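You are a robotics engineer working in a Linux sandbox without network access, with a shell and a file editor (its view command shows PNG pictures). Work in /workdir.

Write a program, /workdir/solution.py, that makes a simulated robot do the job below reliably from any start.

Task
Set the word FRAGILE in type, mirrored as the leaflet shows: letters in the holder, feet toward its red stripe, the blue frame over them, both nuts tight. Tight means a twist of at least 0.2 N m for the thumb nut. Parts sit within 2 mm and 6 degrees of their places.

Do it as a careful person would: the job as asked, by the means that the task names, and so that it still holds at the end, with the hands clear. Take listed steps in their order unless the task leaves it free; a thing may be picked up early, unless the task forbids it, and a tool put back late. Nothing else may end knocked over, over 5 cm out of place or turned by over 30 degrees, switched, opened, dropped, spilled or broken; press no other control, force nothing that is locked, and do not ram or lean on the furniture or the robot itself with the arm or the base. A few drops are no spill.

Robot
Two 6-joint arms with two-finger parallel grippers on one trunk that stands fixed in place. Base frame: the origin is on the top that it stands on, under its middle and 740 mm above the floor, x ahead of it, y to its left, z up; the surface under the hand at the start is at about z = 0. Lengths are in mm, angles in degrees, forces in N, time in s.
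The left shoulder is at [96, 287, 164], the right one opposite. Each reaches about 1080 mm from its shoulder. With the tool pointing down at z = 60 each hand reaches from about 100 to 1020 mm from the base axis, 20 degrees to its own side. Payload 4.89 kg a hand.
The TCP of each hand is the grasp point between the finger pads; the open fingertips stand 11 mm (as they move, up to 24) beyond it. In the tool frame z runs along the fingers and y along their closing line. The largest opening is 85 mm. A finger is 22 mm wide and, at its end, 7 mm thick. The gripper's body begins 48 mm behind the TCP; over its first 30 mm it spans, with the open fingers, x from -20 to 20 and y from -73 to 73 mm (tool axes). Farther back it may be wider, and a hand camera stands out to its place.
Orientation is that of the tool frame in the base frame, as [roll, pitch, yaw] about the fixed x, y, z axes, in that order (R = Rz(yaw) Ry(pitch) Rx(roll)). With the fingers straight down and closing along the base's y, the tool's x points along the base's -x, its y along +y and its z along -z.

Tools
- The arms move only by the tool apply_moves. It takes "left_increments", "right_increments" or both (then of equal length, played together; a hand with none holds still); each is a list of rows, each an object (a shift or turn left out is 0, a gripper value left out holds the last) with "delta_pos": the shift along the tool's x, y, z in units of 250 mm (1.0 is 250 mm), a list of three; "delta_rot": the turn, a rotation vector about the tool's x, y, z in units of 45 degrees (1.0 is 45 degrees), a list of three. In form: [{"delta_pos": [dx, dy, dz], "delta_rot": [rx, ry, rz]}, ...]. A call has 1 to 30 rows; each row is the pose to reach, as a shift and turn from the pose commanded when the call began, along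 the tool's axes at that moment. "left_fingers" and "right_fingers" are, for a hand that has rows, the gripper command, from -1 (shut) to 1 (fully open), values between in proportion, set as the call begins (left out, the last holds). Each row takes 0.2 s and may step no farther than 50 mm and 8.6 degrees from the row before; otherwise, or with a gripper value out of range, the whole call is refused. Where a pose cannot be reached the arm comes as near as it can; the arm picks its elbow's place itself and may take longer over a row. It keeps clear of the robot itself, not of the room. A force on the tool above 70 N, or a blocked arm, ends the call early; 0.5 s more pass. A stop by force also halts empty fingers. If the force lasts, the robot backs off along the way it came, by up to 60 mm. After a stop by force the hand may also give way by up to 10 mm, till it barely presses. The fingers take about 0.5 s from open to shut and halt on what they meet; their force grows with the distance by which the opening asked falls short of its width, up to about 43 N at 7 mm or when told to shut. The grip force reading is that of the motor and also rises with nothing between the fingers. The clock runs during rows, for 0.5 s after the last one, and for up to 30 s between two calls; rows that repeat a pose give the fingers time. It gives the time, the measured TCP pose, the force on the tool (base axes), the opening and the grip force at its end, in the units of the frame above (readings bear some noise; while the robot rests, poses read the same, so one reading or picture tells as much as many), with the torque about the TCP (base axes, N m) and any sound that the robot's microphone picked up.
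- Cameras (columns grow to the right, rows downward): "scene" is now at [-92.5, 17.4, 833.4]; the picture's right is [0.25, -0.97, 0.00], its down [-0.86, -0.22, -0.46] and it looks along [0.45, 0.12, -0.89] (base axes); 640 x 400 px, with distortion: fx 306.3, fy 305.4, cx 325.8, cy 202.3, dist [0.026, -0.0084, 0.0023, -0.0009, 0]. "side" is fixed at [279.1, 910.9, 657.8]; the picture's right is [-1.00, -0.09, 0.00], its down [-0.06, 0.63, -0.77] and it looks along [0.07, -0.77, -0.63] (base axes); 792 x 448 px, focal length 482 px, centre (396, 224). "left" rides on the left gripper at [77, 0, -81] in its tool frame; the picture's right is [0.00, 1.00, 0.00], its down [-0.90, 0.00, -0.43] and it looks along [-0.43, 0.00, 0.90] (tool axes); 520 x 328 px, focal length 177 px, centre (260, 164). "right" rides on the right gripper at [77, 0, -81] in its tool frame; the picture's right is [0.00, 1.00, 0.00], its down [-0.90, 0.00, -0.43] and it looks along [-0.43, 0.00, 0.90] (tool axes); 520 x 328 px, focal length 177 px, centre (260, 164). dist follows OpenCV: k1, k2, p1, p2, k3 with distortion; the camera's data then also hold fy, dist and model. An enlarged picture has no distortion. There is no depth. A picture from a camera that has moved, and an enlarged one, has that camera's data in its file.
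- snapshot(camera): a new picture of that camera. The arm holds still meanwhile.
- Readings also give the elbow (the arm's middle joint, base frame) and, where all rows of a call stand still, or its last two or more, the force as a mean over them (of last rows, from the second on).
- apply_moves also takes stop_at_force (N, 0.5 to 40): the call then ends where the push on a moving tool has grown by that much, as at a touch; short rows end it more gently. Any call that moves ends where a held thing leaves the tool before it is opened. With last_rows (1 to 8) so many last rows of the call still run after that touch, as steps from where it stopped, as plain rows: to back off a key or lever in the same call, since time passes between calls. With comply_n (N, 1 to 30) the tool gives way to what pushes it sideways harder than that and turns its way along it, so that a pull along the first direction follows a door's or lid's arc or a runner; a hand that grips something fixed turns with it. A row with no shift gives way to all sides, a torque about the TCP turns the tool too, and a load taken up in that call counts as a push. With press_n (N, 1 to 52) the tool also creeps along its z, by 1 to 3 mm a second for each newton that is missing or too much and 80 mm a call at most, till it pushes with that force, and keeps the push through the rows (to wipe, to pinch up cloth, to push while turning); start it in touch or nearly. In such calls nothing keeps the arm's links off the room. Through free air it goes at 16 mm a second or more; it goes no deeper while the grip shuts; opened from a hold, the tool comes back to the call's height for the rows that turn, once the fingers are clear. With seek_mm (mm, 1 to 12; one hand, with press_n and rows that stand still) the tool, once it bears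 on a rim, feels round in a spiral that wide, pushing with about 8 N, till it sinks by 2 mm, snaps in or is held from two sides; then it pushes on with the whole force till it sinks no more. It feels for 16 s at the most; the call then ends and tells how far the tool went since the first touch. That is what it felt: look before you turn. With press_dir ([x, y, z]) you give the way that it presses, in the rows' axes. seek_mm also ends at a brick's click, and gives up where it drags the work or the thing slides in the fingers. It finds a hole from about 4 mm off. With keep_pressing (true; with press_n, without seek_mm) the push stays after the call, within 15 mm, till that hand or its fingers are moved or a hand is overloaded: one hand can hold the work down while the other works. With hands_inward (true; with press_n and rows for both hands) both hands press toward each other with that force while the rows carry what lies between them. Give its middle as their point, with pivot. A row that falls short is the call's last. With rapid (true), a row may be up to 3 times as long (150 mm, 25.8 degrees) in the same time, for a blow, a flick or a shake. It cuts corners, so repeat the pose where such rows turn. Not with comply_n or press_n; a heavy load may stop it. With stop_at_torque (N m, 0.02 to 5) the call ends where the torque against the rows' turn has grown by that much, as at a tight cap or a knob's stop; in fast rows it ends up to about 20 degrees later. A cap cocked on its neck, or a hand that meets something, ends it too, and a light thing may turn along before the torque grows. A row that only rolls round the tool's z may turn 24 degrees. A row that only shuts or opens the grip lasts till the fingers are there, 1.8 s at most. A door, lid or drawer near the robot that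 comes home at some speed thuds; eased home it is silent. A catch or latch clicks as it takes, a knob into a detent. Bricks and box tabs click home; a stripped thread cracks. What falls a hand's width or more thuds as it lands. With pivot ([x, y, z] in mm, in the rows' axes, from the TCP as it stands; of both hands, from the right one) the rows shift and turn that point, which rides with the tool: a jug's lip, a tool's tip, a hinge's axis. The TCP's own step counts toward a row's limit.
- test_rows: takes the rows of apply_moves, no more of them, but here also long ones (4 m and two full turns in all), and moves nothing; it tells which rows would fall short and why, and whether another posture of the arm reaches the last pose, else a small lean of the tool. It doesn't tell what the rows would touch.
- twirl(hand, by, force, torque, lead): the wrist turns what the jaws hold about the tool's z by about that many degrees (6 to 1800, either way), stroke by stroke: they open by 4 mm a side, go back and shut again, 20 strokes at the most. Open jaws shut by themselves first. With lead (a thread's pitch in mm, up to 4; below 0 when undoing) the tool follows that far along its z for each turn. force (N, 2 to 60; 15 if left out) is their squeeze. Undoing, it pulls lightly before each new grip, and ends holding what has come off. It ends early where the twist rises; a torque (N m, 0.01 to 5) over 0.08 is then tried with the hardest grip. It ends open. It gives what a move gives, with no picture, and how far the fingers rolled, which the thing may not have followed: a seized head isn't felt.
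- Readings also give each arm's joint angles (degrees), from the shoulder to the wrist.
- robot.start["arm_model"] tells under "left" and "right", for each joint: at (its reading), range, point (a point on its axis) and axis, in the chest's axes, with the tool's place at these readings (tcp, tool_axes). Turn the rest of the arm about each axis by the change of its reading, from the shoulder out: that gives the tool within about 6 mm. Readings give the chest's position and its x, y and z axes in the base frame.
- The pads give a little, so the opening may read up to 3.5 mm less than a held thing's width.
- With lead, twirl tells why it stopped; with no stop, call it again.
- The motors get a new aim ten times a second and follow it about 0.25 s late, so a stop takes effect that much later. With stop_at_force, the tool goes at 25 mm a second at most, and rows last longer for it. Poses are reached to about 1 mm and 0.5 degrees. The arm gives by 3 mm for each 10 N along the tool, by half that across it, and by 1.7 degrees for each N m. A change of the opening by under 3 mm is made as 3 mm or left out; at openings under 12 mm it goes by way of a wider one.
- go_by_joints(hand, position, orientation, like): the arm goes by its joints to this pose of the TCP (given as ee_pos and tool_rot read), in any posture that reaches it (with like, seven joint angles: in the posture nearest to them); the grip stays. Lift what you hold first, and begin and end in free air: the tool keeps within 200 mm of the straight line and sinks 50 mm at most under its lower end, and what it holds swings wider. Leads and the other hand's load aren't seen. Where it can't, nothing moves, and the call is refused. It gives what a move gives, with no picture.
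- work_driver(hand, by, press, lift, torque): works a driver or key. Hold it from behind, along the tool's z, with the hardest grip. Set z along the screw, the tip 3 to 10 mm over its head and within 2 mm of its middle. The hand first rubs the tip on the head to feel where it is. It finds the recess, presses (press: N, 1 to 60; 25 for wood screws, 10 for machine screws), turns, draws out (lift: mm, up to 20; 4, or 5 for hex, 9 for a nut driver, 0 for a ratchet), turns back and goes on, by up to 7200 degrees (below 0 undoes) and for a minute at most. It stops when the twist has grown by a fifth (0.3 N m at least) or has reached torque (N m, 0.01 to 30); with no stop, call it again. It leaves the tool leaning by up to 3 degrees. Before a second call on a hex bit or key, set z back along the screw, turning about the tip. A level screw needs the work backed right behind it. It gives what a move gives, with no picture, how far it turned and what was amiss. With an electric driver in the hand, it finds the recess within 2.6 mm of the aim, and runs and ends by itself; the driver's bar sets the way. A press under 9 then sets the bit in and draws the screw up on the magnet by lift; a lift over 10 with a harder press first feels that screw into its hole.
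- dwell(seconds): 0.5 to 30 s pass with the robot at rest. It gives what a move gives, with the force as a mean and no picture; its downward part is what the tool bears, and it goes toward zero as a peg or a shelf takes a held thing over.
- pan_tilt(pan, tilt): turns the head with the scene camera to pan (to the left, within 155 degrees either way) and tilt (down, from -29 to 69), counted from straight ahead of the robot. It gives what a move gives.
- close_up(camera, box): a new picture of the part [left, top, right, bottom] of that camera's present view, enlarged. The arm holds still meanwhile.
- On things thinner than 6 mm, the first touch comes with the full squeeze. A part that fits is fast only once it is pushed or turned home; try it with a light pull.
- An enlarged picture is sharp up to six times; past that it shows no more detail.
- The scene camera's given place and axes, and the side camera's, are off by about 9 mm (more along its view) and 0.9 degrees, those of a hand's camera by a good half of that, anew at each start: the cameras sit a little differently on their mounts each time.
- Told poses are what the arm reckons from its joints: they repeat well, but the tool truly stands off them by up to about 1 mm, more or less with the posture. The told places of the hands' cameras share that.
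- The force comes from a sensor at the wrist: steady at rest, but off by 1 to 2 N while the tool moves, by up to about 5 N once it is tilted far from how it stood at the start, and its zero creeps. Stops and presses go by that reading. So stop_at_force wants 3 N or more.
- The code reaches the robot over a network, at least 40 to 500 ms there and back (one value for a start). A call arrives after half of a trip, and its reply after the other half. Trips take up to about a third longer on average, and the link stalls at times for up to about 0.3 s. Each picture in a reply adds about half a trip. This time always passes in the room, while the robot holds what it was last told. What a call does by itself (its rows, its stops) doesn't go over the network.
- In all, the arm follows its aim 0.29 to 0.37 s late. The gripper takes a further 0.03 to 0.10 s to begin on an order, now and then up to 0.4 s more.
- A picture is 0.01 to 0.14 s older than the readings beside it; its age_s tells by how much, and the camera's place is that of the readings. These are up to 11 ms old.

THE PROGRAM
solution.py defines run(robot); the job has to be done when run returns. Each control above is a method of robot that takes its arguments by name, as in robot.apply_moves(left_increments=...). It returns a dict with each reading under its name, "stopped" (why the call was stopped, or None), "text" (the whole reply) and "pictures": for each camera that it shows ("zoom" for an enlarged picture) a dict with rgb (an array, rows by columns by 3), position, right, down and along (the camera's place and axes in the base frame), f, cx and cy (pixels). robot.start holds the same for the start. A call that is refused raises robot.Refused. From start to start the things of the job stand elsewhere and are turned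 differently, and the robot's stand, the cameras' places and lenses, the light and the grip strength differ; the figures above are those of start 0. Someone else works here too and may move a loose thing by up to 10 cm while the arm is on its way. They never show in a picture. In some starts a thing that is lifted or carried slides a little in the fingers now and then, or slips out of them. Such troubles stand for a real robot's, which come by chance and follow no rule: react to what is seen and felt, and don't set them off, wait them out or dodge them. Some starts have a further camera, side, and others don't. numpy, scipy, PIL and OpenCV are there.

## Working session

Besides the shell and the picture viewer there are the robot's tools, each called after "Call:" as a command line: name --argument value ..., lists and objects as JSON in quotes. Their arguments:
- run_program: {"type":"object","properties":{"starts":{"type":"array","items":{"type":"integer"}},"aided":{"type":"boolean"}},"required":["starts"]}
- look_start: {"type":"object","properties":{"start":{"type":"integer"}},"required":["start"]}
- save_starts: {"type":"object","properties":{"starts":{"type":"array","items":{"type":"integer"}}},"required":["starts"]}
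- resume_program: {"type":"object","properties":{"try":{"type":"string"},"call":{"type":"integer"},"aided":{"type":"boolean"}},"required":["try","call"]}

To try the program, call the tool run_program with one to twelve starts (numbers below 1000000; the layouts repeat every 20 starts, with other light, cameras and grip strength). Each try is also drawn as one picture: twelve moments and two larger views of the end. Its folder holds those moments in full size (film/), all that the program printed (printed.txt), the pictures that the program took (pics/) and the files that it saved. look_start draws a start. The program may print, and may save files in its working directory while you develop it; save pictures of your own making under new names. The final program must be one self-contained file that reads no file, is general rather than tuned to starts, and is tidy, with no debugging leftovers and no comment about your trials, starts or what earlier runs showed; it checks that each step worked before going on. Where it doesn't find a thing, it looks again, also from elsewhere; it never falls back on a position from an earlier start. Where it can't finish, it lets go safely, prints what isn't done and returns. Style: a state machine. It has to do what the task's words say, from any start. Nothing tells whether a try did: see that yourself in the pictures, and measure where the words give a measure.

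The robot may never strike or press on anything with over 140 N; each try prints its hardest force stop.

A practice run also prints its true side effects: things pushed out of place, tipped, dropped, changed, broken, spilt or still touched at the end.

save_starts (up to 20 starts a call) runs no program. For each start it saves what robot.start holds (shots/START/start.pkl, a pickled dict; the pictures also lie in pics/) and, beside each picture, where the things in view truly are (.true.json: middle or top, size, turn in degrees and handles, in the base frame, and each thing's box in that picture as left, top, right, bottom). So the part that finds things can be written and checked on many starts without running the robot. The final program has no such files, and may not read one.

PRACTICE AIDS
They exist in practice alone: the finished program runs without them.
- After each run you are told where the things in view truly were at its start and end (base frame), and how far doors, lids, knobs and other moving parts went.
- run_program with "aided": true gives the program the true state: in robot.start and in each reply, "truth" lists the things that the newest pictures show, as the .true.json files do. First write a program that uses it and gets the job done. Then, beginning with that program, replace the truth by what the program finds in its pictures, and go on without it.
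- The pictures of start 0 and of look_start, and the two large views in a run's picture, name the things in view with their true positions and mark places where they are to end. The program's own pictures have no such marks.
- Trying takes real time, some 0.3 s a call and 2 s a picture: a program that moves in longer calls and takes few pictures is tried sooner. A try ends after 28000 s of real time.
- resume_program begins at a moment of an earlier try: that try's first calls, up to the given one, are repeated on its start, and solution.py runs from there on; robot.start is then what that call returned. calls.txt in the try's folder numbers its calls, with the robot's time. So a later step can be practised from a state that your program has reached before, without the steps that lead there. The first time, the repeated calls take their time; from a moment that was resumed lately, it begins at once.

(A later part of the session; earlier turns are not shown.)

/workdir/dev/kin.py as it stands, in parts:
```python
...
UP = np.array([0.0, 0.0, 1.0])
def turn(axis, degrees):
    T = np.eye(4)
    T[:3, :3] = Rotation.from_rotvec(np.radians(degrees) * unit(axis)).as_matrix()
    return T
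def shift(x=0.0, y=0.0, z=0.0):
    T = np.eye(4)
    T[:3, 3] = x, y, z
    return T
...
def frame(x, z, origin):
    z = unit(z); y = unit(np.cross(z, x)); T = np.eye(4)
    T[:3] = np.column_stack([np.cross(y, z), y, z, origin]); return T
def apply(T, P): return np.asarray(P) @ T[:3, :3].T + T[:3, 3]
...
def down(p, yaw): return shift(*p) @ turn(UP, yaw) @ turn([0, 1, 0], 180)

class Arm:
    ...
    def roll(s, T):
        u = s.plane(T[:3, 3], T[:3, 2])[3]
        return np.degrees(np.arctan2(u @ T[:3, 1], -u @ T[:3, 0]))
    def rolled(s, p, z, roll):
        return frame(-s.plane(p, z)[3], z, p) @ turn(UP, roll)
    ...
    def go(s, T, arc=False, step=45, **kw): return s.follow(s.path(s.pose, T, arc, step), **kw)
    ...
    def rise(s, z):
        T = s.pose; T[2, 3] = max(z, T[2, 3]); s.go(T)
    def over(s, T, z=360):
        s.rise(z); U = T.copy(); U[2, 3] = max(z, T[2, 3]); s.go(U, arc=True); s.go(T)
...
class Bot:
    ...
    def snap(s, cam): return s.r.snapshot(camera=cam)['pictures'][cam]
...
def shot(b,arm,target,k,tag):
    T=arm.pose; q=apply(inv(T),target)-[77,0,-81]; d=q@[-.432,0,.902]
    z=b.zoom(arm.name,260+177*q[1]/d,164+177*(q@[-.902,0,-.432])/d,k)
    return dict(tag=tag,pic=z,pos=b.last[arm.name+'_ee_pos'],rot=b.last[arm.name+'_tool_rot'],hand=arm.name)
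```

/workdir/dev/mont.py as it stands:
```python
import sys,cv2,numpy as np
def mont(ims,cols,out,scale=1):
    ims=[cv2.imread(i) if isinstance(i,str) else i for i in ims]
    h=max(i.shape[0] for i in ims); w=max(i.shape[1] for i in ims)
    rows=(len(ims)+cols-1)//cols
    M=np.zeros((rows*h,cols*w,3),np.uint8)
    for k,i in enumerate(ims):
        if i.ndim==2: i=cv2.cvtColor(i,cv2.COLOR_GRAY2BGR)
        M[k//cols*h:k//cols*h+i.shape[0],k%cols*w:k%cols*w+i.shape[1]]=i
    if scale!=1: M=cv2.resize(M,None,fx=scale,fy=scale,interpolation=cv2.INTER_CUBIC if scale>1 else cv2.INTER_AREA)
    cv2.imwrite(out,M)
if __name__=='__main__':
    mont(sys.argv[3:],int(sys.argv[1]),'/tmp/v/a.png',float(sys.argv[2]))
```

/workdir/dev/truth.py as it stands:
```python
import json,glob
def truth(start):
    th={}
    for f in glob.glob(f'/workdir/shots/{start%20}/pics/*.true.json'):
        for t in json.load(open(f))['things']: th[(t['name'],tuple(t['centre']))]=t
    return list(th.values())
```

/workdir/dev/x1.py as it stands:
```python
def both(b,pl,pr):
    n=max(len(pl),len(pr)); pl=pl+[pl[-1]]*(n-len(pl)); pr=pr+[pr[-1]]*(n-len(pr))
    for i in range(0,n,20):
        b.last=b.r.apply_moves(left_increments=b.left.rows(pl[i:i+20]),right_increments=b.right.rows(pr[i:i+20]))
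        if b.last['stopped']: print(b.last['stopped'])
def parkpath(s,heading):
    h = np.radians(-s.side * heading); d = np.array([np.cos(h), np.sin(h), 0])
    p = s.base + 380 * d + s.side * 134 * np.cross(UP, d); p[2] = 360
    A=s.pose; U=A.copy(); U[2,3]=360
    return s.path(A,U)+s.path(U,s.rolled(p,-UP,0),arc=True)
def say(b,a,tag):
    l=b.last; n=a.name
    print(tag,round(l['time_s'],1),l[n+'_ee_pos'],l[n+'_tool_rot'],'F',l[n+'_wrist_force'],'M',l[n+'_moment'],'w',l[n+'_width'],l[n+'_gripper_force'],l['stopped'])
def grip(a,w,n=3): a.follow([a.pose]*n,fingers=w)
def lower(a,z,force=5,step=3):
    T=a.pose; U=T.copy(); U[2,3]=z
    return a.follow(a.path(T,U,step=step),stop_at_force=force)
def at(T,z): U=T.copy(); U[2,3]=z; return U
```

View /tmp/v/a.png

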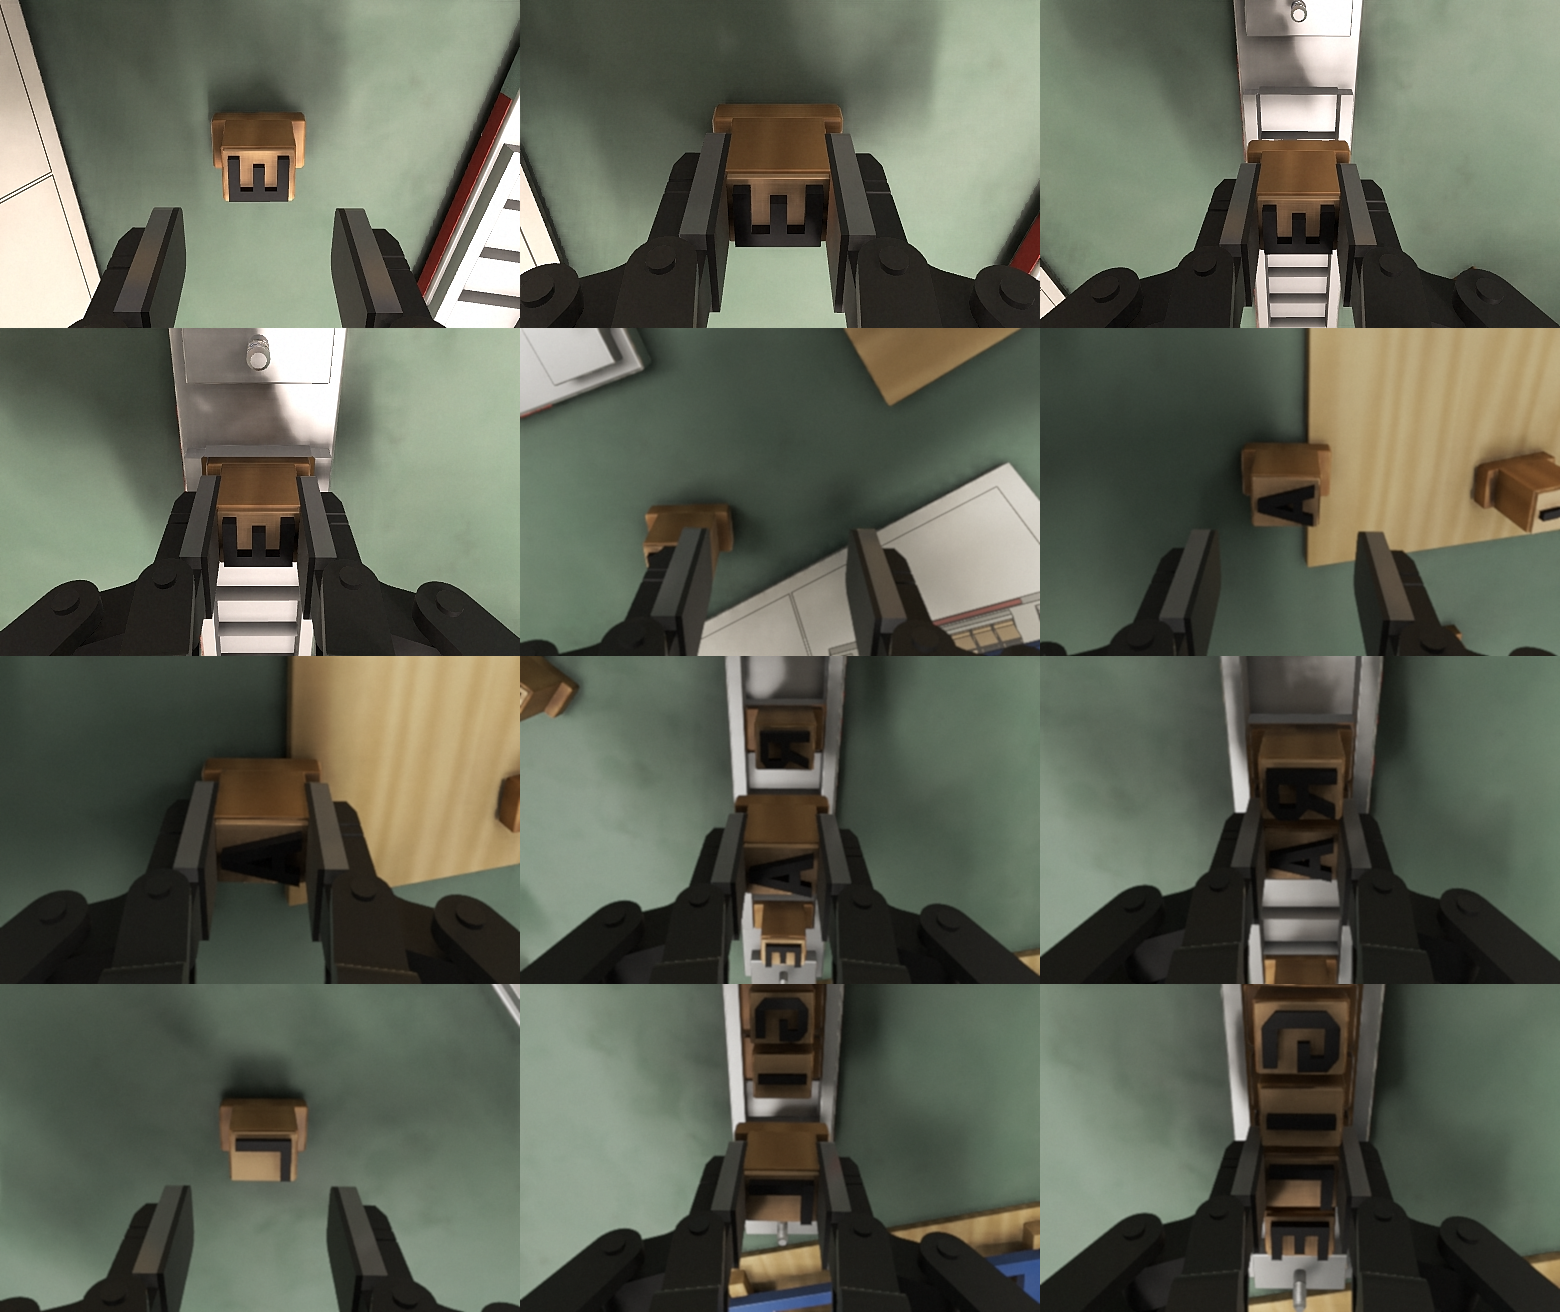

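```bash
cd /workdir/dev; tail -3 ../runs/011_start0/calls.txt | cut -c1-200; cat > x2run.py <<'EOF'
def run(robot):
    b=Bot(robot); S=[]
    H=shift(304,74,0)@turn(UP,76)
    a=b.right
    O=shift(430,170,0)@turn(UP,148); P=H@shift(72,0,14)
    G=min([down([0,0,37.7],s) for s in (0,180)],key=lambda G:max(abs(a.roll(O@G)),abs(a.roll(P@G))))
    a.over(O@shift(0,0,50)@G,300); a.go(O@G,step=20); grip(a,0); a.over(P@shift(0,0,45)@G,130); a.go(P@shift(0,0,12)@G); lower(a,49,6,1.5); say(b,a,'in'); grip(a,36); a.rise(130)
    O=shift(328,-135,18); P=H@shift(0,0,22)
    G,P=min([(down([0,0,23],s),P@turn(UP,t)) for s in (0,180) for t in (0,180)],key=lambda g:max(abs(a.roll(O@g[0])),abs(a.roll(g[1]@g[0]))))
    grip(a,62,1); a.over(O@shift(0,0,50)@G,130); a.go(O@G,step=20); grip(a,0); say(b,a,'grip')
    a.over(P@shift(0,0,40)@G,130); say(b,a,'hover')
    S.append(dict(tag='fh',pic=b.snap('right'),pos=b.last['right_ee_pos'],rot=b.last['right_tool_rot'],hand='right'))
    S.append(shot(b,a,apply(a.pose,[123,0,20]),2.5,'fh1'))
    S.append(shot(b,a,apply(a.pose,[70,0,20]),2,'fh2'))
    S.append(shot(b,a,apply(a.pose,[-100,0,20]),4,'fh3'))
    a.go(P@shift(0,0,30)@G); lower(a,42,8,2); say(b,a,'in'); b.last=robot.dwell(seconds=0.5); say(b,a,' ')
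    S.append(shot(b,a,apply(a.pose,[100,0,20]),2,'fin'))
    grip(a,62); a.rise(130)
    pickle.dump(S,open('views.pkl','wb'))
    for (x,y,yaw),s in (((288,-220,90),-1),((339,-230,9),1)):
        O=shift(x,y,6); P=H@shift(s*123,0,40)
        grip(a,42,1)
        a.over(down([x,y,90],yaw+15),130);  a.go(down([x,y,6+3+24.1],yaw+15),step=20); grip(a,0); say(b,a,'grip')
        S.append(shot(b,a,apply(a.pose,[0,0,20]),3,'ngrip'))
        p=P[:3,3]; T=a.rolled(p+[0,0,27.1+25],-UP,0)
        a.over(T,130); S.append(shot(b,a,apply(a.pose,[0,0,35]),3,'nhover'))
        a.go(at(T,72)); lower(a,55,5,1); say(b,a,'on'); S.append(shot(b,a,apply(a.pose,[0,0,22]),3,'non'))
        for i in range(4):
            b.last=r=robot.twirl(hand='right',by=1800,lead=1,torque=0.3); say(b,a,'twirl'); print(r['text'][:400].split('time_s')[0], {k:v for k,v in r.items() if not k.startswith(('left','right','chest','text','truth'))})
            S.append(shot(b,a,p,3,'ntw'))
            pickle.dump(S,open('views.pkl','wb'))
            if r['stopped']: break
        a.rise(130)
EOF
cat kin.py x1.py x2run.py > ../solution.py
```

```text
155 208.2 s apply_moves
156 209.1 s apply_moves
157 209.2 s snapshot
```

Call:
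resume_program --try "011_start0" --call 157 --aided true

```text
start 0: the program crashed; ended at 248 s after 23 calls; force stops 0; side effects: st frame is still touched; picture: runs/012_start0/film.png
truly, at the start (base frame, mm): type holder middle [304.0, 74.0, 20.0], turned 76.0 degrees; letter g type middle [347.0, 538.0, 18.0], turned -1.0 degrees; letter e type middle [400.0, -16.0, 18.0], turned 86.0 degrees; letter i type middle [328.0, 423.0, 24.0], turned -85.0 degrees; letter r type middle [279.0, 375.0, 24.0], turned 126.0 degrees; letter f type middle [428.0, 220.0, 18.0], turned 146.0 degrees; letter l type middle [199.0, 170.0, 18.0], turned 34.0 degrees; letter a type middle [441.0, 406.0, 21.0], turned -91.0 degrees; clamp frame middle [328.0, -135.0, 22.0], turned 0.0 degrees; thumb nut middle [288.0, -220.0, 13.0], turned 90.0 degrees; thumb nut middle [339.0, -230.0, 13.0], turned 9.0 degrees; type leaflet middle [573.0, 90.0, 133.0], turned -90.0 degrees; clamp board middle [328.0, -175.0, 9.0], turned -90.0 degrees; letter p type middle [388.0, 307.0, 24.0], turned -88.0 degrees; type board middle [328.0, 365.0, 3.0], turned -90.0 degrees; letter t type middle [268.0, 423.0, 24.0], turned -93.0 degrees
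truly, at the end (base frame, mm): type holder middle [304.0, 74.0, 20.0], turned 76.0 degrees; letter g type middle [304.0, 74.0, 32.0], turned 76.0 degrees; letter e type middle [287.0, 4.0, 32.0], turned 76.0 degrees; letter i type middle [298.0, 51.0, 32.0], turned 76.0 degrees; letter r type middle [316.0, 120.0, 32.0], turned 76.0 degrees; letter f type middle [321.0, 144.0, 32.0], turned 76.0 degrees; letter l type middle [293.0, 27.0, 32.0], turned 76.0 degrees; letter a type middle [310.0, 97.0, 32.0], turned 76.0 degrees; clamp frame middle [304.0, 73.0, 66.0], turned 76.0 degrees; thumb nut middle [288.0, -220.0, 13.0], turned 90.0 degrees; thumb nut middle [339.0, -230.0, 13.0], turned 9.0 degrees; letter p type middle [388.0, 307.0, 24.0], turned -88.0 degrees; clamp board middle [328.0, -175.0, 9.0], turned -90.0 degrees; type leaflet middle [573.0, 90.0, 133.0], turned -90.0 degrees; type board middle [328.0, 365.0, 3.0], turned -90.0 degrees; letter t type middle [268.0, 423.0, 24.0], turned -93.0 degrees
in 230.6 [320.7, 143.8, 51.4] [-180.0, 0.2, -104.2] F [-0.5, -1.6, 5.4] M [-0.01, 0.11, 0.02] w 24.8 43.3 None
grip 242.3 [328.1, -135.4, 41.3] [-179.8, 0.4, -179.7] F [-0.7, -0.1, 1.8] M [0.05, 0.06, -0.05] w 48.1 42.4 None
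hover 247.5 [304.1, 73.5, 85.3] [-180.0, 0.2, -104.2] F [0.1, -0.2, -1.5] M [0.07, 0.03, -0.01] w 48.1 42.1 None
Traceback (most recent call last):
  File "solution.py", line 127, in run
    S.append(shot(b,a,apply(a.pose,[123,0,20]),2.5,'fh1'))
             ~~~~^^^^^^^^^^^^^^^^^^^^^^^^^^^^^^^^^^^^^^^^
  File "solution.py", line 95, in shot
    z=b.zoom(arm.name,260+177*q[1]/d,164+177*(q@[-.902,0,-.432])/d,k)
  File "solution.py", line 82, in zoom
    H, W = s.r.start['pictures'][cam]['rgb'].shape[:2]; w, h = W / k, H / k
           ~~~~~~~~~~~~~~~~~~~~~^^^^^
KeyError: 'right'
```

```bash
cd /workdir/dev; sed -i "s/H, W = s.r.start\['pictures'\]\[cam\]\['rgb'\].shape\[:2\]/H, W = (400, 640) if cam == 'scene' else (328, 520)/" kin.py; cat kin.py x1.py x2run.py > ../solution.py
```

```text
(no output)
```

Call:
resume_program --try "011_start0" --call 157 --aided true

```text
start 0: the program ran to its end; ended at 625 s after 74 calls; force stops 0; side effects: none; picture: runs/013_start0/film.png
truly, at the start (base frame, mm): type holder middle [304.0, 74.0, 20.0], turned 76.0 degrees; letter g type middle [347.0, 538.0, 18.0], turned -1.0 degrees; letter e type middle [400.0, -16.0, 18.0], turned 86.0 degrees; letter i type middle [328.0, 423.0, 24.0], turned -85.0 degrees; letter r type middle [279.0, 375.0, 24.0], turned 126.0 degrees; letter f type middle [428.0, 220.0, 18.0], turned 146.0 degrees; letter l type middle [199.0, 170.0, 18.0], turned 34.0 degrees; letter a type middle [441.0, 406.0, 21.0], turned -91.0 degrees; clamp frame middle [328.0, -135.0, 22.0], turned 0.0 degrees; thumb nut middle [288.0, -220.0, 13.0], turned 90.0 degrees; thumb nut middle [339.0, -230.0, 13.0], turned 9.0 degrees; type leaflet middle [573.0, 90.0, 133.0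], turned -90.0 degrees; clamp board middle [328.0, -175.0, 9.0], turned -90.0 degrees; letter p type middle [388.0, 307.0, 24.0], turned -88.0 degrees; type board middle [328.0, 365.0, 3.0], turned -90.0 degrees; letter t type middle [268.0, 423.0, 24.0], turned -93.0 degrees
truly, at the end (base frame, mm): type holder middle [303.0, 74.0, 20.0], turned 76.0 degrees; letter g type middle [303.0, 74.0, 32.0], turned 76.0 degrees; letter e type middle [285.0, 4.0, 32.0], turned 75.0 degrees; letter i type middle [297.0, 51.0, 32.0], turned 75.0 degrees; letter r type middle [315.0, 120.0, 32.0], turned 75.0 degrees; letter f type middle [321.0, 143.0, 32.0], turned 75.0 degrees; letter l type middle [291.0, 27.0, 32.0], turned 75.0 degrees; letter a type middle [309.0, 97.0, 32.0], turned 75.0 degrees; clamp frame middle [303.0, 74.0, 27.0], turned 75.0 degrees; thumb nut middle [272.0, -46.0, 38.0], turned -152.0 degrees; thumb nut middle [334.0, 193.0, 38.0], turned -48.0 degrees; letter p type middle [388.0, 307.0, 24.0], turned -88.0 degrees; type board middle [328.0, 365.0, 3.0], turned -90.0 degrees; type leaflet middle [573.0, 90.0, 133.0], turned -90.0 degrees; letter t type middle [268.0, 423.0, 24.0], turned -93.0 degrees; clamp board middle [328.0, -175.0, 9.0], turned -90.0 degrees
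manded pose now lies on the row's line, as far along as the tool got
on 272.4 [273.7, -46.2, 63.6] [179.9, 0.0, -138.0] F [0.4, -0.4, -2.2] M [0.04, 0.02, -0.02] w 23.9 42.5 stopped in row 10 (right hand): the force on the tool changed by as much as was asked; the commanded pose now lies on the row's line, as far along as the tool got
twirl 336.1 [273.7, -45.3, 62.1] [-179.6, -0.9, 72.8] F [-0.4, -0.2, 0.1] M [0.06, -0.05, 0.0] w 36.1 0.1 None
 {'stopped': None, 'time_s': 336.1, 'head pan, tilt': [14.5, 62.5], 'fingers rolled': 1050.0, 'strokes': 7, 'pictures': {}}
twirl 398.7 [273.4, -45.2, 58.5] [-179.7, -0.6, 73.1] F [-0.1, -0.6, -0.1] M [0.1, -0.01, -0.01] w 36.1 0.0 None
 {'stopped': None, 'time_s': 398.7, 'head pan, tilt': [14.5, 62.5], 'fingers rolled': 900.0, 'strokes': 6, 'pictures': {}}
twirl 443.1 [272.5, -45.2, 55.9] [178.9, 0.7, -127.3] F [-0.3, -0.4, 0.3] M [0.07, -0.04, -0.03] w 36.8 0.0 the twist at the wrist rose to the torque asked for
 {'stopped': 'the twist at the wrist rose to the torque asked for', 'time_s': 443.1, 'head pan, tilt': [14.5, 62.5], 'fingers rolled': 379.0, 'strokes': 5, 'pictures': {}}
grip 452.1 [338.9, -230.1, 32.8] [-179.7, -0.2, -156.3] F [-0.3, -0.4, 0.6] M [0.1, -0.01, -0.01] w 24.8 42.6 None
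STOP stopped in row 10 (right hand): the force on the tool changed by as much as was asked; the commanded pose now lies on the row's line, as far along as the tool got
on 460.8 [333.9, 193.4, 64.5] [-179.9, 0.0, -125.5] F [-0.5, -1.0, -0.1] M [-0.02, 0.05, -0.01] w 24.4 42.5 stopped in row 10 (right hand): the force on the tool changed by as much as was asked; the commanded pose now lies on the row's line, as far along as the tool got
twirl 524.7 [333.6, 193.1, 63.8] [180.0, -1.0, 84.4] F [-0.3, -0.5, -0.1] M [0.09, -0.03, -0.01] w 37.3 0.0 None
 {'stopped': None, 'time_s': 524.7, 'head pan, tilt': [14.5, 62.5], 'fingers rolled': 1050.0, 'strokes': 7, 'pictures': {}}
twirl 587.8 [333.4, 192.6, 61.5] [-179.8, -0.7, 84.4] F [-0.7, -0.3, -0.1] M [0.06, -0.07, -0.04] w 36.1 0.1 None
 {'stopped': None, 'time_s': 587.8, 'head pan, tilt': [14.5, 62.5], 'fingers rolled': 900.0, 'strokes': 6, 'pictures': {}}
twirl 623.7 [333.5, 192.9, 60.5] [179.3, 0.4, -158.9] F [-0.5, 0.0, 0.0] M [-0.01, -0.06, -0.01] w 36.1 0.0 the twist at the wrist rose to the torque asked for
 {'stopped': 'the twist at the wrist rose to the torque asked for', 'time_s': 623.7, 'head pan, tilt': [14.5, 62.5], 'fingers rolled': 288.0, 'strokes': 4, 'pictures': {}}
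```

```bash
cd /workdir; sed -e 's/stopped in row.*/STOP/' runs/013_start0/printed.txt | grep -v '^STOP' | head -8 | cut -c1-150; cd dev; rm -f /tmp/v/a.png; python -c "
import pickle,numpy as np,cv2
from mont import mont
S=pickle.load(open('../runs/013_start0/views.pkl','rb'))
print([s['tag'] for s in S])
ims=[S[i]['pic']['rgb'][...,::-1].copy() for i in (0,1,2,3,4,5,6,7,8,10,12,16)]
mont(ims,3,'/tmp/v/a.png',1)
"
```

```text
in 230.9 [320.8, 143.9, 51.3] [-180.0, 0.1, -104.3] F [-0.4, 0.0, 0.7] M [-0.03, -0.03, 0.01] w 24.8 43.3 STOP
grip 242.2 [327.9, -135.1, 40.9] [-179.9, 0.1, -179.7] F [0.2, -0.1, 0.4] M [0.06, 0.16, -0.01] w 48.1 42.8 None
hover 247.1 [303.8, 73.8, 85.6] [180.0, 0.4, -104.1] F [0.1, 0.0, -1.4] M [0.04, 0.03, -0.01] w 48.1 42.6 None
in 252.1 [303.6, 74.3, 52.7] [179.8, -0.2, -104.1] F [0.0, -0.3, -1.1] M [0.09, 0.03, 0.01] w 48.1 42.7 STOP
  253.2 [303.6, 74.3, 52.5] [179.8, -0.1, -104.1] F [0.0, -0.1, -0.6] M [0.16, -0.01, 0.0] w 48.1 42.8 None
grip 263.8 [288.3, -219.9, 32.4] [-179.8, -0.1, -74.8] F [0.0, 0.0, 0.6] M [0.01, 0.01, -0.01] w 24.8 42.7 None
on 272.4 [273.7, -46.2, 63.6] [179.9, 0.0, -138.0] F [0.4, -0.4, -2.2] M [0.04, 0.02, -0.02] w 23.9 42.5 STOP
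twirl 336.1 [273.7, -45.3, 62.1] [-179.6, -0.9, 72.8] F [-0.4, -0.2, 0.1] M [0.06, -0.05, 0.0] w 36.1 0.1 None
['fh', 'fh1', 'fh2', 'fh3', 'fin', 'ngrip', 'nhover', 'non', 'ntw', 'ntw', 'ntw', 'ngrip', 'nhover', 'non', 'ntw', 'ntw', 'ntw']
```

View /tmp/v/a.png

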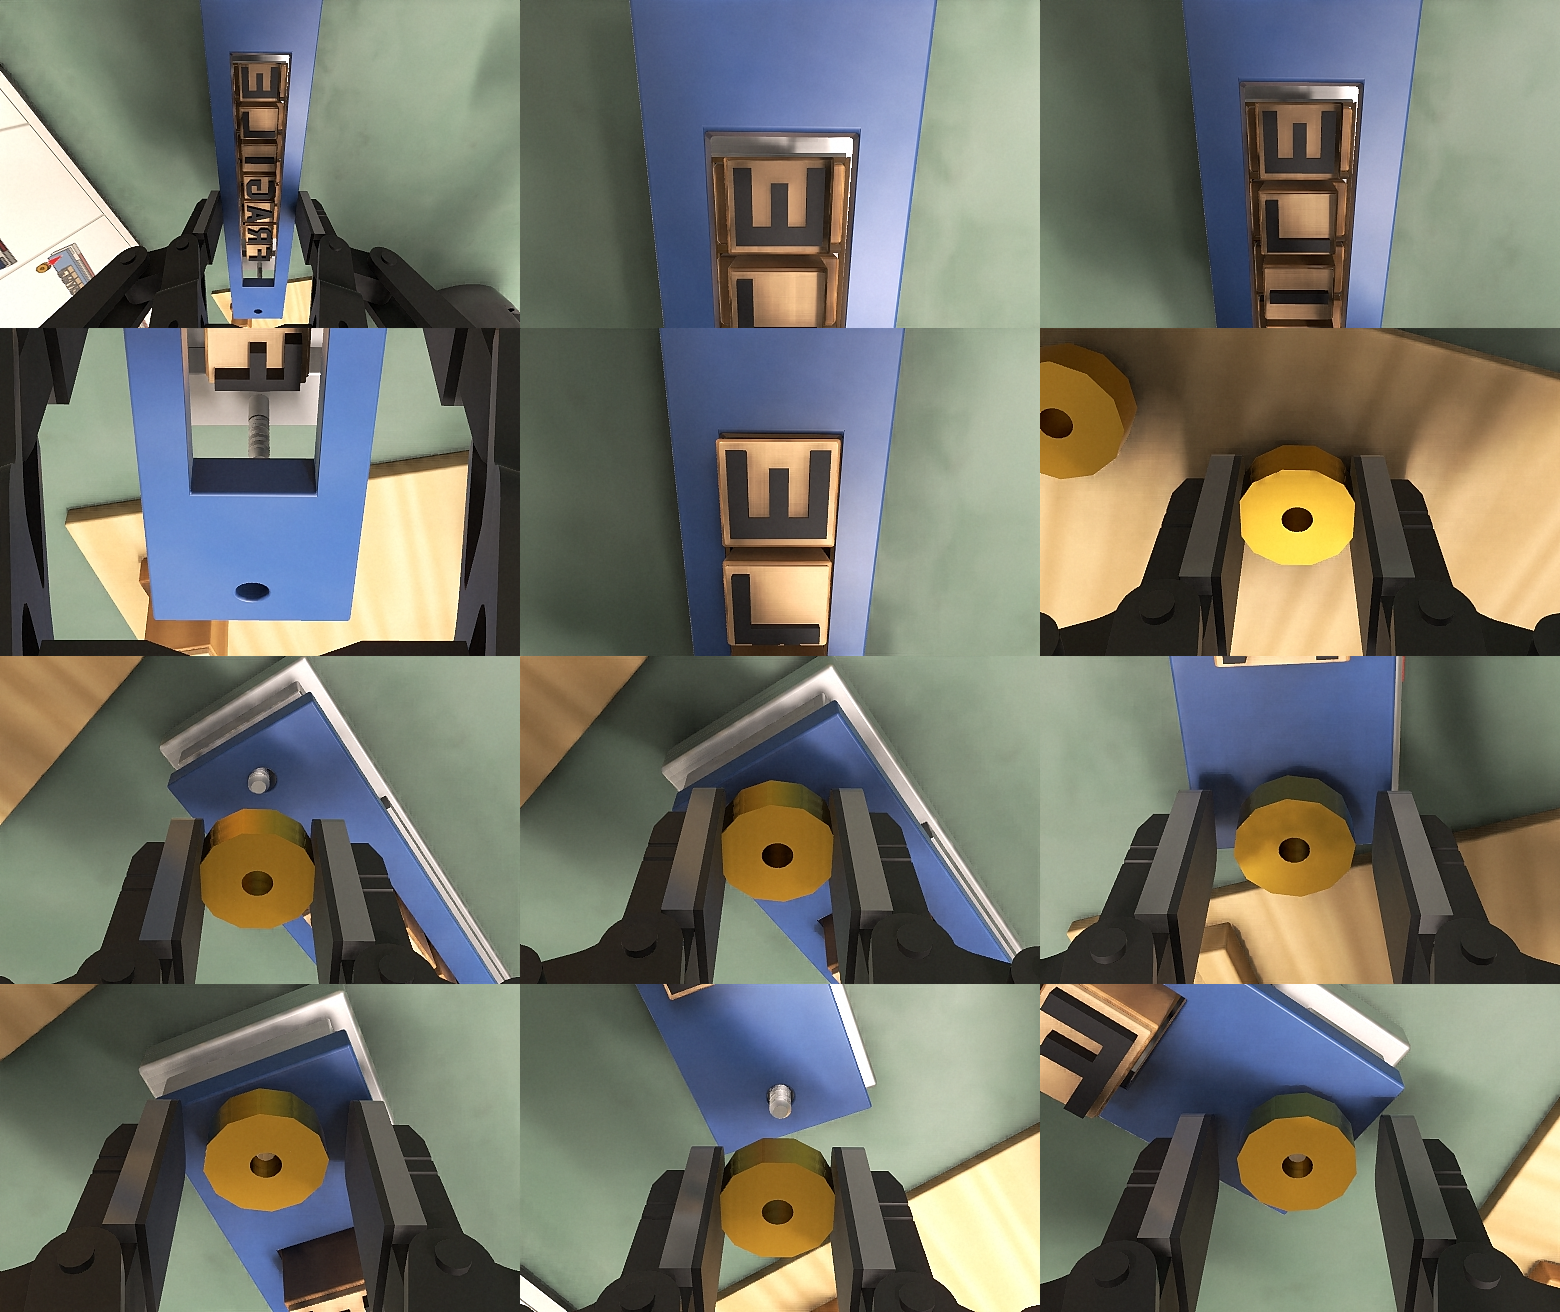

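```bash
cd /workdir/dev
python - <<'EOF'
from truth import truth
import pickle,numpy as np
for s in range(20):
    T=truth(s)
    print(s,len([t for t in T if t['name'].startswith('letter')]),[(t['name'].split()[1],[int(c) for c in t['centre']],t['tilt'],t['yaw'],t['foot_top_z']) for t in T if t['tilt']>30], [(t['name'][:7],[int(c) for c in t['centre'][:2]],t['yaw']) for t in T if 'leaflet' in t['name'] or 'frame' in t['name']])
st=pickle.load(open('../shots/0/start.pkl','rb'))
m=st['arm_model']['right']
for k in m: print(k,np.round(m[k],1).tolist())
print(st['right_joint angles'],st['right_ee_pos'],st['right_elbow'])
EOF
```

```text
0 9 [] [('clamp f', [328, -135], 0.0), ('type le', [573, 90], -90.0)]
1 9 [('a', [347, 196, 10], 90, 111.0, [0.0, 21.0])] [('clamp f', [378, -185], 0.0), ('type le', [623, 40], -90.0)]
2 9 [('a', [324, 435, 10], 90, -117.0, [0.0, 21.0]), ('nut', [284, -315, 10], 39, 171.0, [-5.0, 25.0])] [('clamp f', [328, -185], 0.0), ('type le', [573, 40], -90.0)]
3 9 [] [('clamp f', [275, -235], -1.0), ('type le', [523, -13], -91.0)]
4 9 [] [('clamp f', [278, -235], 0.0), ('type le', [523, -10], -90.0)]
5 9 [('nut', [286, -317, 9], 34, 22.0, [-6.0, 24.0])] [('clamp f', [328, -185], 0.0), ('type le', [573, 40], -90.0)]
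6 9 [('g', [321, 394, 10], 90, -85.0, [0.0, 21.0])] [('clamp f', [358, -236], -2.0), ('type le', [611, -20], -92.0)]
7 8 [] [('clamp f', [328, -285], 0.0), ('type le', [573, -60], -90.0)]
8 9 [('a', [184, 271, 10], 90, -175.0, [0.0, 21.0])] [('clamp f', [328, -135], 0.0), ('type le', [573, 90], -90.0)]
9 9 [] [('clamp f', [369, -233], -2.0), ('type le', [621, -16], -92.0)]
10 9 [('l', [254, 450, 16], 70, -7.0, [0.0, 31.0]), ('nut', [425, -261, 10], 41, -52.0, [-6.0, 26.0])] [('clamp f', [386, -130], 0.0), ('type le', [631, 96], -90.0)]
11 9 [] [('clamp f', [374, -232], 0.0), ('type le', [617, -5], -89.0)]
12 8 [] [('clamp f', [279, -230], 2.0), ('type le', [516, 4], -88.0)]
13 9 [] [('clamp f', [278, -135], 0.0), ('type le', [523, 90], -90.0)]
14 9 [] [('clamp f', [314, -127], -1.0), ('type le', [563, 93], -91.0)]
15 9 [('nut', [415, -365, 10], 45, -15.0, [-6.0, 27.0])] [('clamp f', [378, -235], 0.0), ('type le', [623, -10], -90.0)]
16 9 [('nut', [289, -417, 9], 35, -57.0, [-6.0, 25.0])] [('clamp f', [328, -285], 0.0), ('type le', [573, -60], -90.0)]
17 9 [] [('clamp f', [378, -135], 0.0), ('type le', [623, 90], -90.0)]
18 9 [] [('clamp f', [349, -279], 0.0), ('type le', [596, -56], -90.0)]
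19 9 [] [('clamp f', [328, -129], 0.0), ('type le', [571, 98], -89.0)]
at [20.9, 13.0, 0.0, 88.7, 101.9, 90.0, 20.9]
range [[-170.0, 170.0], [-95.0, 112.0], [0.0, 0.0], [2.0, 164.0], [-66.0, 273.0], [-170.0, 170.0], [-175.0, 175.0]]
point [[60.0, -420.0, 0.0], [10.7, -291.1, 0.0], [10.7, -291.1, 0.0], [147.1, -379.2, 414.1], [505.6, -242.2, 334.2], [460.2, -123.6, 334.2], [553.8, -87.9, 234.4]]
axis [[0.0, 0.0, 1.0], [-0.4, 0.9, 0.0], [0.0, 0.0, 0.0], [-0.4, 0.9, 0.0], [0.4, -0.9, 0.0], [-0.9, -0.4, -0.0], [0.0, -0.0, -1.0]]Traceback (most recent call last):
  File "<stdin>", line 8, in <module>
    return _wrapfunc(a, 'round', decimals=decimals, out=out)
    return _wrapit(obj, method, *args, **kwds)
    result = getattr(arr, method)(*args, **kwds)
numpy._core._exceptions._UFuncOutputCastingError: Cannot cast ufunc 'multiply' output from dtype('float64') to dtype('bool') with casting rule 'same_kind'
```

```bash
cd /workdir/dev; python - <<'EOF'
import pickle,numpy as np
d=pickle.load(open('../runs/010_start21/scene.pkl','rb'))
for k in (d['wide'],d['tiles'][0],d['tiles'][1]): print({a:(np.round(b,3).tolist() if a not in('model',) else b) for a,b in k.items() if a!='rgb'},k['rgb'].shape)
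for s in range(20):
    st=pickle.load(open(f'../shots/{s}/start.pkl','rb'))
    print(s,[(k,round(p['f']),round(p['cx']),p['rgb'].shape[1],'dist' in p) for k,p in st['pictures'].items()], st['chest position'], np.round(st['pictures']['scene']['position']).tolist()) if s%3==0 else 0
EOF
cat > parts/00_head.py <<'EOF'
"""Sets FRAGILE in the type holder, lays the frame over it and tightens both thumb nuts.

Lengths are in mm, angles in degrees, and poses are 4 x 4 matrices in the base frame.
"""
import itertools
from dataclasses import dataclass, field

import cv2
import numpy as np
from scipy import ndimage
from scipy.spatial.transform import Rotation

WORD = 'FRAGILE'
X, Y, Z = np.eye(3)
inv = np.linalg.inv


EOF
cat > parts/10_poses.py <<'EOF'
# ---------------------------------------------------------------- poses

def length(v):
    return np.linalg.norm(v, axis=-1)


def unit(v):
    return v / np.maximum(length(v), 1e-12)[..., None]


def cross(a, b):
    return np.array([a[1] * b[2] - a[2] * b[1], a[2] * b[0] - a[0] * b[2], a[0] * b[1] - a[1] * b[0]])


def shift(x=0.0, y=0.0, z=0.0):
    pose = np.eye(4)
    pose[:3, 3] = x, y, z
    return pose


def twist(step):
    """The pose of a shift (first three values) and a rotation vector (last three)."""
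    pose = shift(*step[:3])
    pose[:3, :3] = cv2.Rodrigues(np.radians(step[3:]))[0]
    return pose


def untwist(pose):
    return np.r_[pose[:3, 3], Rotation.from_matrix(pose[:3, :3]).as_rotvec(degrees=True)]


def turn(axis, degrees):
    return twist(np.r_[0, 0, 0, axis * float(degrees)])


def axes(x, z, origin):
    """The pose with this z axis and an x axis as near as may be to the one given."""
    y = unit(cross(z, x))
    pose = shift(*origin)
    pose[:3, :3] = np.column_stack([cross(y, z), y, z])
    return pose


def moved(pose, points):
    return np.asarray(points) @ pose[:3, :3].T + pose[:3, 3]


def gap(a, b):
    """Distance and angle between two poses."""
    step = inv(a) @ b
    return length(step[:3, 3]), np.degrees(np.arccos(np.clip((np.trace(step) - 2) / 2, -1, 1)))


def angle(a, b):
    return np.degrees(np.arccos(np.clip(a @ b, -1, 1)))


def level(degrees):
    return np.array([np.cos(np.radians(degrees)), np.sin(np.radians(degrees)), 0.0])


def raised(pose, height):
    """The pose, lifted to this height if it is lower."""
    return shift(z=max(0.0, height - pose[2, 3])) @ pose


EOF
cat > parts/50_arm.py <<'EOF'
# ---------------------------------------------------------------- the arms

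UPPER_ARM, FOREARM, WRIST_LINK, WRIST_OFFSET, HAND_LENGTH = 425.0, 392.0, 100.0, 134.0, 242.0
OPEN = 85.0
SAFE_HEIGHT = 360.0
FINGER = ((0, 11, 7), (8, 11, 8), (16, 12, 14), (26, 14, 20), (38, 14, 26), (50, 20, 34), (62, 20, 40))
HAND = [(0, y, -66, 24) for y in (-48, -24, 0, 24, 48)] + [(0, 0, z, 46) for z in (-105, -145, -190)] + [
    (82, 0, -96, 34), (-42, 0, -105, 28)]


def finger_reach(opening):
    """How far the fingertips stand beyond the TCP."""
    return 11.1 + 0.96 * (np.sqrt(57.15 ** 2 - (opening / 2 - 4.9) ** 2) - 43.04)


def hand_balls(opening):
    """The hand as balls (x, y, z, radius) in the tool frame."""
    fingers = [(x * wide, side * (opening / 2 + y * thick), finger_reach(opening) - back, 0)
               for back, wide, thick in FINGER for x in (-1, 0, 1) for y in (0, 0.5, 1) for side in (-1, 1)]
    return np.array(fingers + HAND, float)


class Room:
    """Obstacles as rounded boxes: (pose, half sizes, radius)."""

    def __init__(self, blocks):
        back = np.array([inv(pose) for pose, _, _ in blocks])
        self.turns, self.shifts = back[:, :3, :3], back[:, :3, 3:]
        self.halves = np.array([half for _, half, _ in blocks], float)[..., None]
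        self.radii = np.array([radius for _, _, radius in blocks], float)[:, None]

    def clearance(self, balls):
        out = np.abs(self.turns @ balls[:, :3].T + self.shifts) - self.halves
        distance = np.sqrt((np.maximum(out, 0) ** 2).sum(1)) + np.minimum(out.max(1), 0)
        return (distance - self.radii - balls[:, 3]).min()


class Link:
    """The robot and its latest readings."""

    def __init__(self, robot):
        self.robot, self.reading = robot, robot.start

    def call(self, control, **arguments):
        self.reading = getattr(self.robot, control)(**arguments)
        return self.reading['stopped']


class Arm:
    def __init__(self, link, name):
        self.link, self.name = link, name
        self.side = 1 if name == 'right' else -1
        start = link.robot.start
        self.shoulder = np.add(start['arm_model'][name]['point'][0], start['chest position'])
        self.aim = self.pose
        self.camera = Camera(link.robot, name, lambda: self.pose)
        self.calibrated = False

    @property
    def pose(self):
        pose = shift(*self.link.reading[self.name + '_ee_pos'])
        pose[:3, :3] = Rotation.from_euler('xyz', self.link.reading[self.name + '_tool_rot'], degrees=True).as_matrix()
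        return pose

    @property
    def opening(self):
        return self.link.reading[self.name + '_width']

    @property
    def parking(self):
        ahead = level(-150 * self.side)
        place = self.shoulder + 380 * ahead + self.side * WRIST_OFFSET * cross(Z, ahead)
        return self.rolled(np.r_[place[:2], SAFE_HEIGHT], -Z, 0)

    def plane(self, place, along):
        """The wrist's centre, the heading of the arm's plane and the direction of the wrist link in it."""
        wrist = place - HAND_LENGTH * along
        x, y, _ = wrist - self.shoulder
        heading = np.degrees(np.arctan2(y, x) - self.side * np.arcsin(min(WRIST_OFFSET / np.hypot(x, y), 1)))
        return wrist, heading, unit(cross(along, level(heading + 90)))

    def roll(self, pose):
        """The angle of the last joint."""
        link = self.plane(pose[:3, 3], pose[:3, 2])[2]
        return np.degrees(np.arctan2(link @ pose[:3, 1], -link @ pose[:3, 0]))

    def rolled(self, place, along, roll):
        return axes(-self.plane(place, along)[2], along, place) @ turn(Z, roll)

    def posture(self, pose):
        """The wrist's centre, heading, the forearm's end in the arm's plane and its distance from the shoulder."""
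        wrist, heading, link = self.plane(pose[:3, 3], pose[:3, 2])
        end = wrist - WRIST_LINK * link - self.side * WRIST_OFFSET * level(heading + 90)
        return wrist, heading, end, length(end - self.shoulder)

    def strain(self, pose):
        """How awkward a pose is for this arm; infinite where it is out of reach."""
        _, heading, end, stretch = self.posture(pose)
        lean, roll = angle(pose[:3, 2], -Z), abs(self.roll(pose))
        behind = (end - self.shoulder) @ level(heading) < 20
        if behind or not 162 < stretch < 800 or lean > 66 or roll > 169 or abs(heading) > 165:
            return np.inf
        return (lean / 30) ** 2 + max(0, 215 - stretch) / 25 + max(0, stretch - 740) / 30 + max(0, roll - 150) / 20

    def link_balls(self, pose):
        """Wrist and forearm, and the upper arm, as balls in the base frame."""
        wrist, heading, end, stretch = self.posture(pose)
        along, aside = (end - self.shoulder) / stretch, level(heading + 90)
        run = np.clip((stretch ** 2 + UPPER_ARM ** 2 - FOREARM ** 2) / (2 * stretch), 0, UPPER_ARM)
        elbow = self.shoulder + run * along + np.sqrt(UPPER_ARM ** 2 - run ** 2) * cross(along, aside)
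        offset = self.side * WRIST_OFFSET * aside
        lower = np.vstack([wrist, end + offset, np.linspace(end, elbow, 7)])
        upper = np.linspace(self.shoulder, elbow, 7) + offset
        return np.c_[lower, np.full(9, 55)], np.c_[upper, np.full(7, 66)]

    def balls(self, pose, hand):
        return np.vstack([np.c_[moved(pose, hand[:, :3]), hand[:, 3]], self.link_balls(pose)[0]])

    def path(self, start, end, arc=False, step=45.0):
        """Poses for rows from one pose to another, straight or round the arm's base, within the wrist's range."""
        rolls = self.roll(start), self.roll(end)
        polar = [np.log(complex(*(pose[:3, 3] - self.shoulder)[:2])) for pose in (start, end)]
        steady = gap(start, end)[1] < 20 and abs(rolls[1] - rolls[0]) < 90 and not arc
        rotation = untwist(inv(start) @ end) * [0, 0, 0, 1, 1, 1]

        def at(share):
            between = start + share * (end - start)
            place = between[:3, 3]
            if steady:
                return shift(*(place - start[:3, 3])) @ start @ twist(share * rotation)
            if arc:
                spot = np.exp(polar[0] + share * (polar[1] - polar[0]))
                place[:2] = self.shoulder[:2] + [spot.real, spot.imag]
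            return self.rolled(place, unit(between[:3, 2]), rolls[0] + share * (rolls[1] - rolls[0]))

        shares = np.linspace(0, 1, 2 if steady else 17)
        samples = [at(share) for share in shares]
        rows = np.cumsum([0] + [max(*np.divide(gap(a, b), (step, 7.6)), 1e-6) for a, b in zip(samples, samples[1:])])
        count = int(np.ceil(rows[-1]))
        return [at(share) for share in np.interp(np.arange(1, count + 1) / count * rows[-1], rows, shares)]

    def rows(self, poses):
        steps = [untwist(inv(self.aim) @ pose) for pose in poses]
        return {self.name + '_increments': [
            {'delta_pos': (step[:3] / 250).tolist(), 'delta_rot': (step[3:] / 45).tolist()} for step in steps]}

    def can_follow(self, poses):
        """Asks the robot whether it gets through these poses without meeting itself."""
        chosen = poses[::-1][::len(poses) // 24 + 1][::-1]
        try:
            return 'every row is in reach' in self.link.robot.test_rows(**self.rows(chosen))['text']
        except self.link.robot.Refused:
            return False

    def settle(self, aim):
        """Keeps track of the commanded pose, from which the rows count and which the readings only round."""
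        pose = self.pose
        step = untwist(inv(aim) @ pose)
        step[:3] *= 1 if length(step[:3]) > 1.3 else 0.3
        step[3:] *= 1 if length(step[3:]) > 0.8 else 0.3
        self.aim = aim @ twist(step)

    def follow(self, poses, opening=None, **options):
        """Plays the poses as rows; gives the reason if the robot stopped early."""
        if opening is not None:
            options[self.name + '_fingers'] = opening / 42.5 - 1
        for first in range(0, len(poses), 20):
            part = poses[first:first + 20]
            stopped = self.link.call('apply_moves', **self.rows(part), **options)
            self.settle(part[-1])
            if stopped or gap(self.pose, part[-1])[0] > 15:
                return stopped or 'the arm fell short'
        return None

    def go(self, pose, step=45.0, **options):
        return self.follow(self.path(self.aim, pose, step=step), **options)

    def set_fingers(self, opening):
        return self.follow([self.aim] * 3, opening)

    def route(self, start, end, room, hand):
        """The lowest clear way between two poses as a list of legs, or None."""
        margin = min(16, room.clearance(self.balls(start, hand)) - 2, room.clearance(self.balls(end, hand)) - 2)
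        for height, arc in itertools.product((0, 110, 150, 210, 290, SAFE_HEIGHT), (False, True)):
            corners = [start, raised(start, height), raised(end, height), end]
            legs = [self.path(a, b, arc and k == 1) for k, (a, b) in enumerate(zip(corners, corners[1:]))
                    if max(gap(a, b)) > 0.01]
            poses = [start] + sum(legs, [])
            halves = [shift(*(b - a)[:3, 3] / 2) @ a for a, b in zip(poses, poses[1:])]
            if all(np.isfinite(self.strain(pose)) for pose in poses[2:]) and all(
                    room.clearance(self.balls(pose, hand)) >= margin for pose in poses[1:] + halves[1:-1]):
                return legs
        return None


EOF
```

```text
{'position': [-89.6, 0.1, 834.1], 'right': [0.002, -1.0, 0.0], 'down': [-0.882, -0.001, -0.471], 'along': [0.471, 0.001, -0.882], 'f': 241.8, 'cx': 325.8, 'cy': 202.3, 'fy': 241.1, 'dist': [0.026, -0.008, 0.002, -0.001, 0.0], 'model': 'radial', 'age_s': 0.033} (400, 640, 3)
{'position': [-89.6, 0.1, 834.1], 'right': [0.002, -1.0, 0.0], 'down': [-0.882, -0.001, -0.471], 'along': [0.471, 0.001, -0.882], 'f': 1440.2, 'cx': 1036.3, 'cy': 315.4, 'age_s': 0.04} (397, 640, 3)
{'position': [-89.6, 0.1, 834.1], 'right': [0.002, -1.0, 0.0], 'down': [-0.882, -0.001, -0.471], 'along': [0.471, 0.001, -0.882], 'f': 1436.6, 'cx': 624.9, 'cy': 315.1, 'age_s': 0.038} (397, 640, 3)
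0 [('scene', 306, 326, 640, True), ('right', 177, 260, 520, False), ('left', 177, 260, 520, False), ('side', 482, 396, 792, False)] [0.2, -0.1, 164.0] [-92.0, 17.0, 833.0]
3 [('scene', 279, 326, 640, True), ('right', 177, 260, 520, False), ('left', 177, 260, 520, False), ('side', 615, 396, 792, False)] [0.0, -0.0, 163.9] [-91.0, -3.0, 833.0]
6 [('scene', 289, 326, 640, True), ('right', 177, 260, 520, False), ('left', 177, 260, 520, False), ('side', 615, 396, 792, False)] [-0.1, 0.0, 164.2] [-92.0, -2.0, 832.0]
9 [('scene', 336, 326, 640, True), ('right', 177, 260, 520, False), ('left', 177, 260, 520, False), ('side', 569, 396, 792, False)] [0.1, -0.1, 164.0] [-93.0, -7.0, 832.0]
12 [('scene', 309, 326, 640, True), ('right', 177, 260, 520, False), ('left', 177, 260, 520, False), ('side', 555, 396, 792, False)] [-0.1, -0.1, 164.0] [-97.0, -1.0, 828.0]
15 [('scene', 257, 326, 640, True), ('right', 177, 260, 520, False), ('left', 177, 260, 520, False), ('side', 521, 396, 792, False)] [-0.0, -0.0, 164.0] [-101.0, 19.0, 827.0]
18 [('scene', 278, 326, 640, True), ('right', 177, 260, 520, False), ('left', 177, 260, 520, False), ('side', 553, 396, 792, False)] [-0.0, -0.1, 164.0] [-94.0, -5.0, 830.0]
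```

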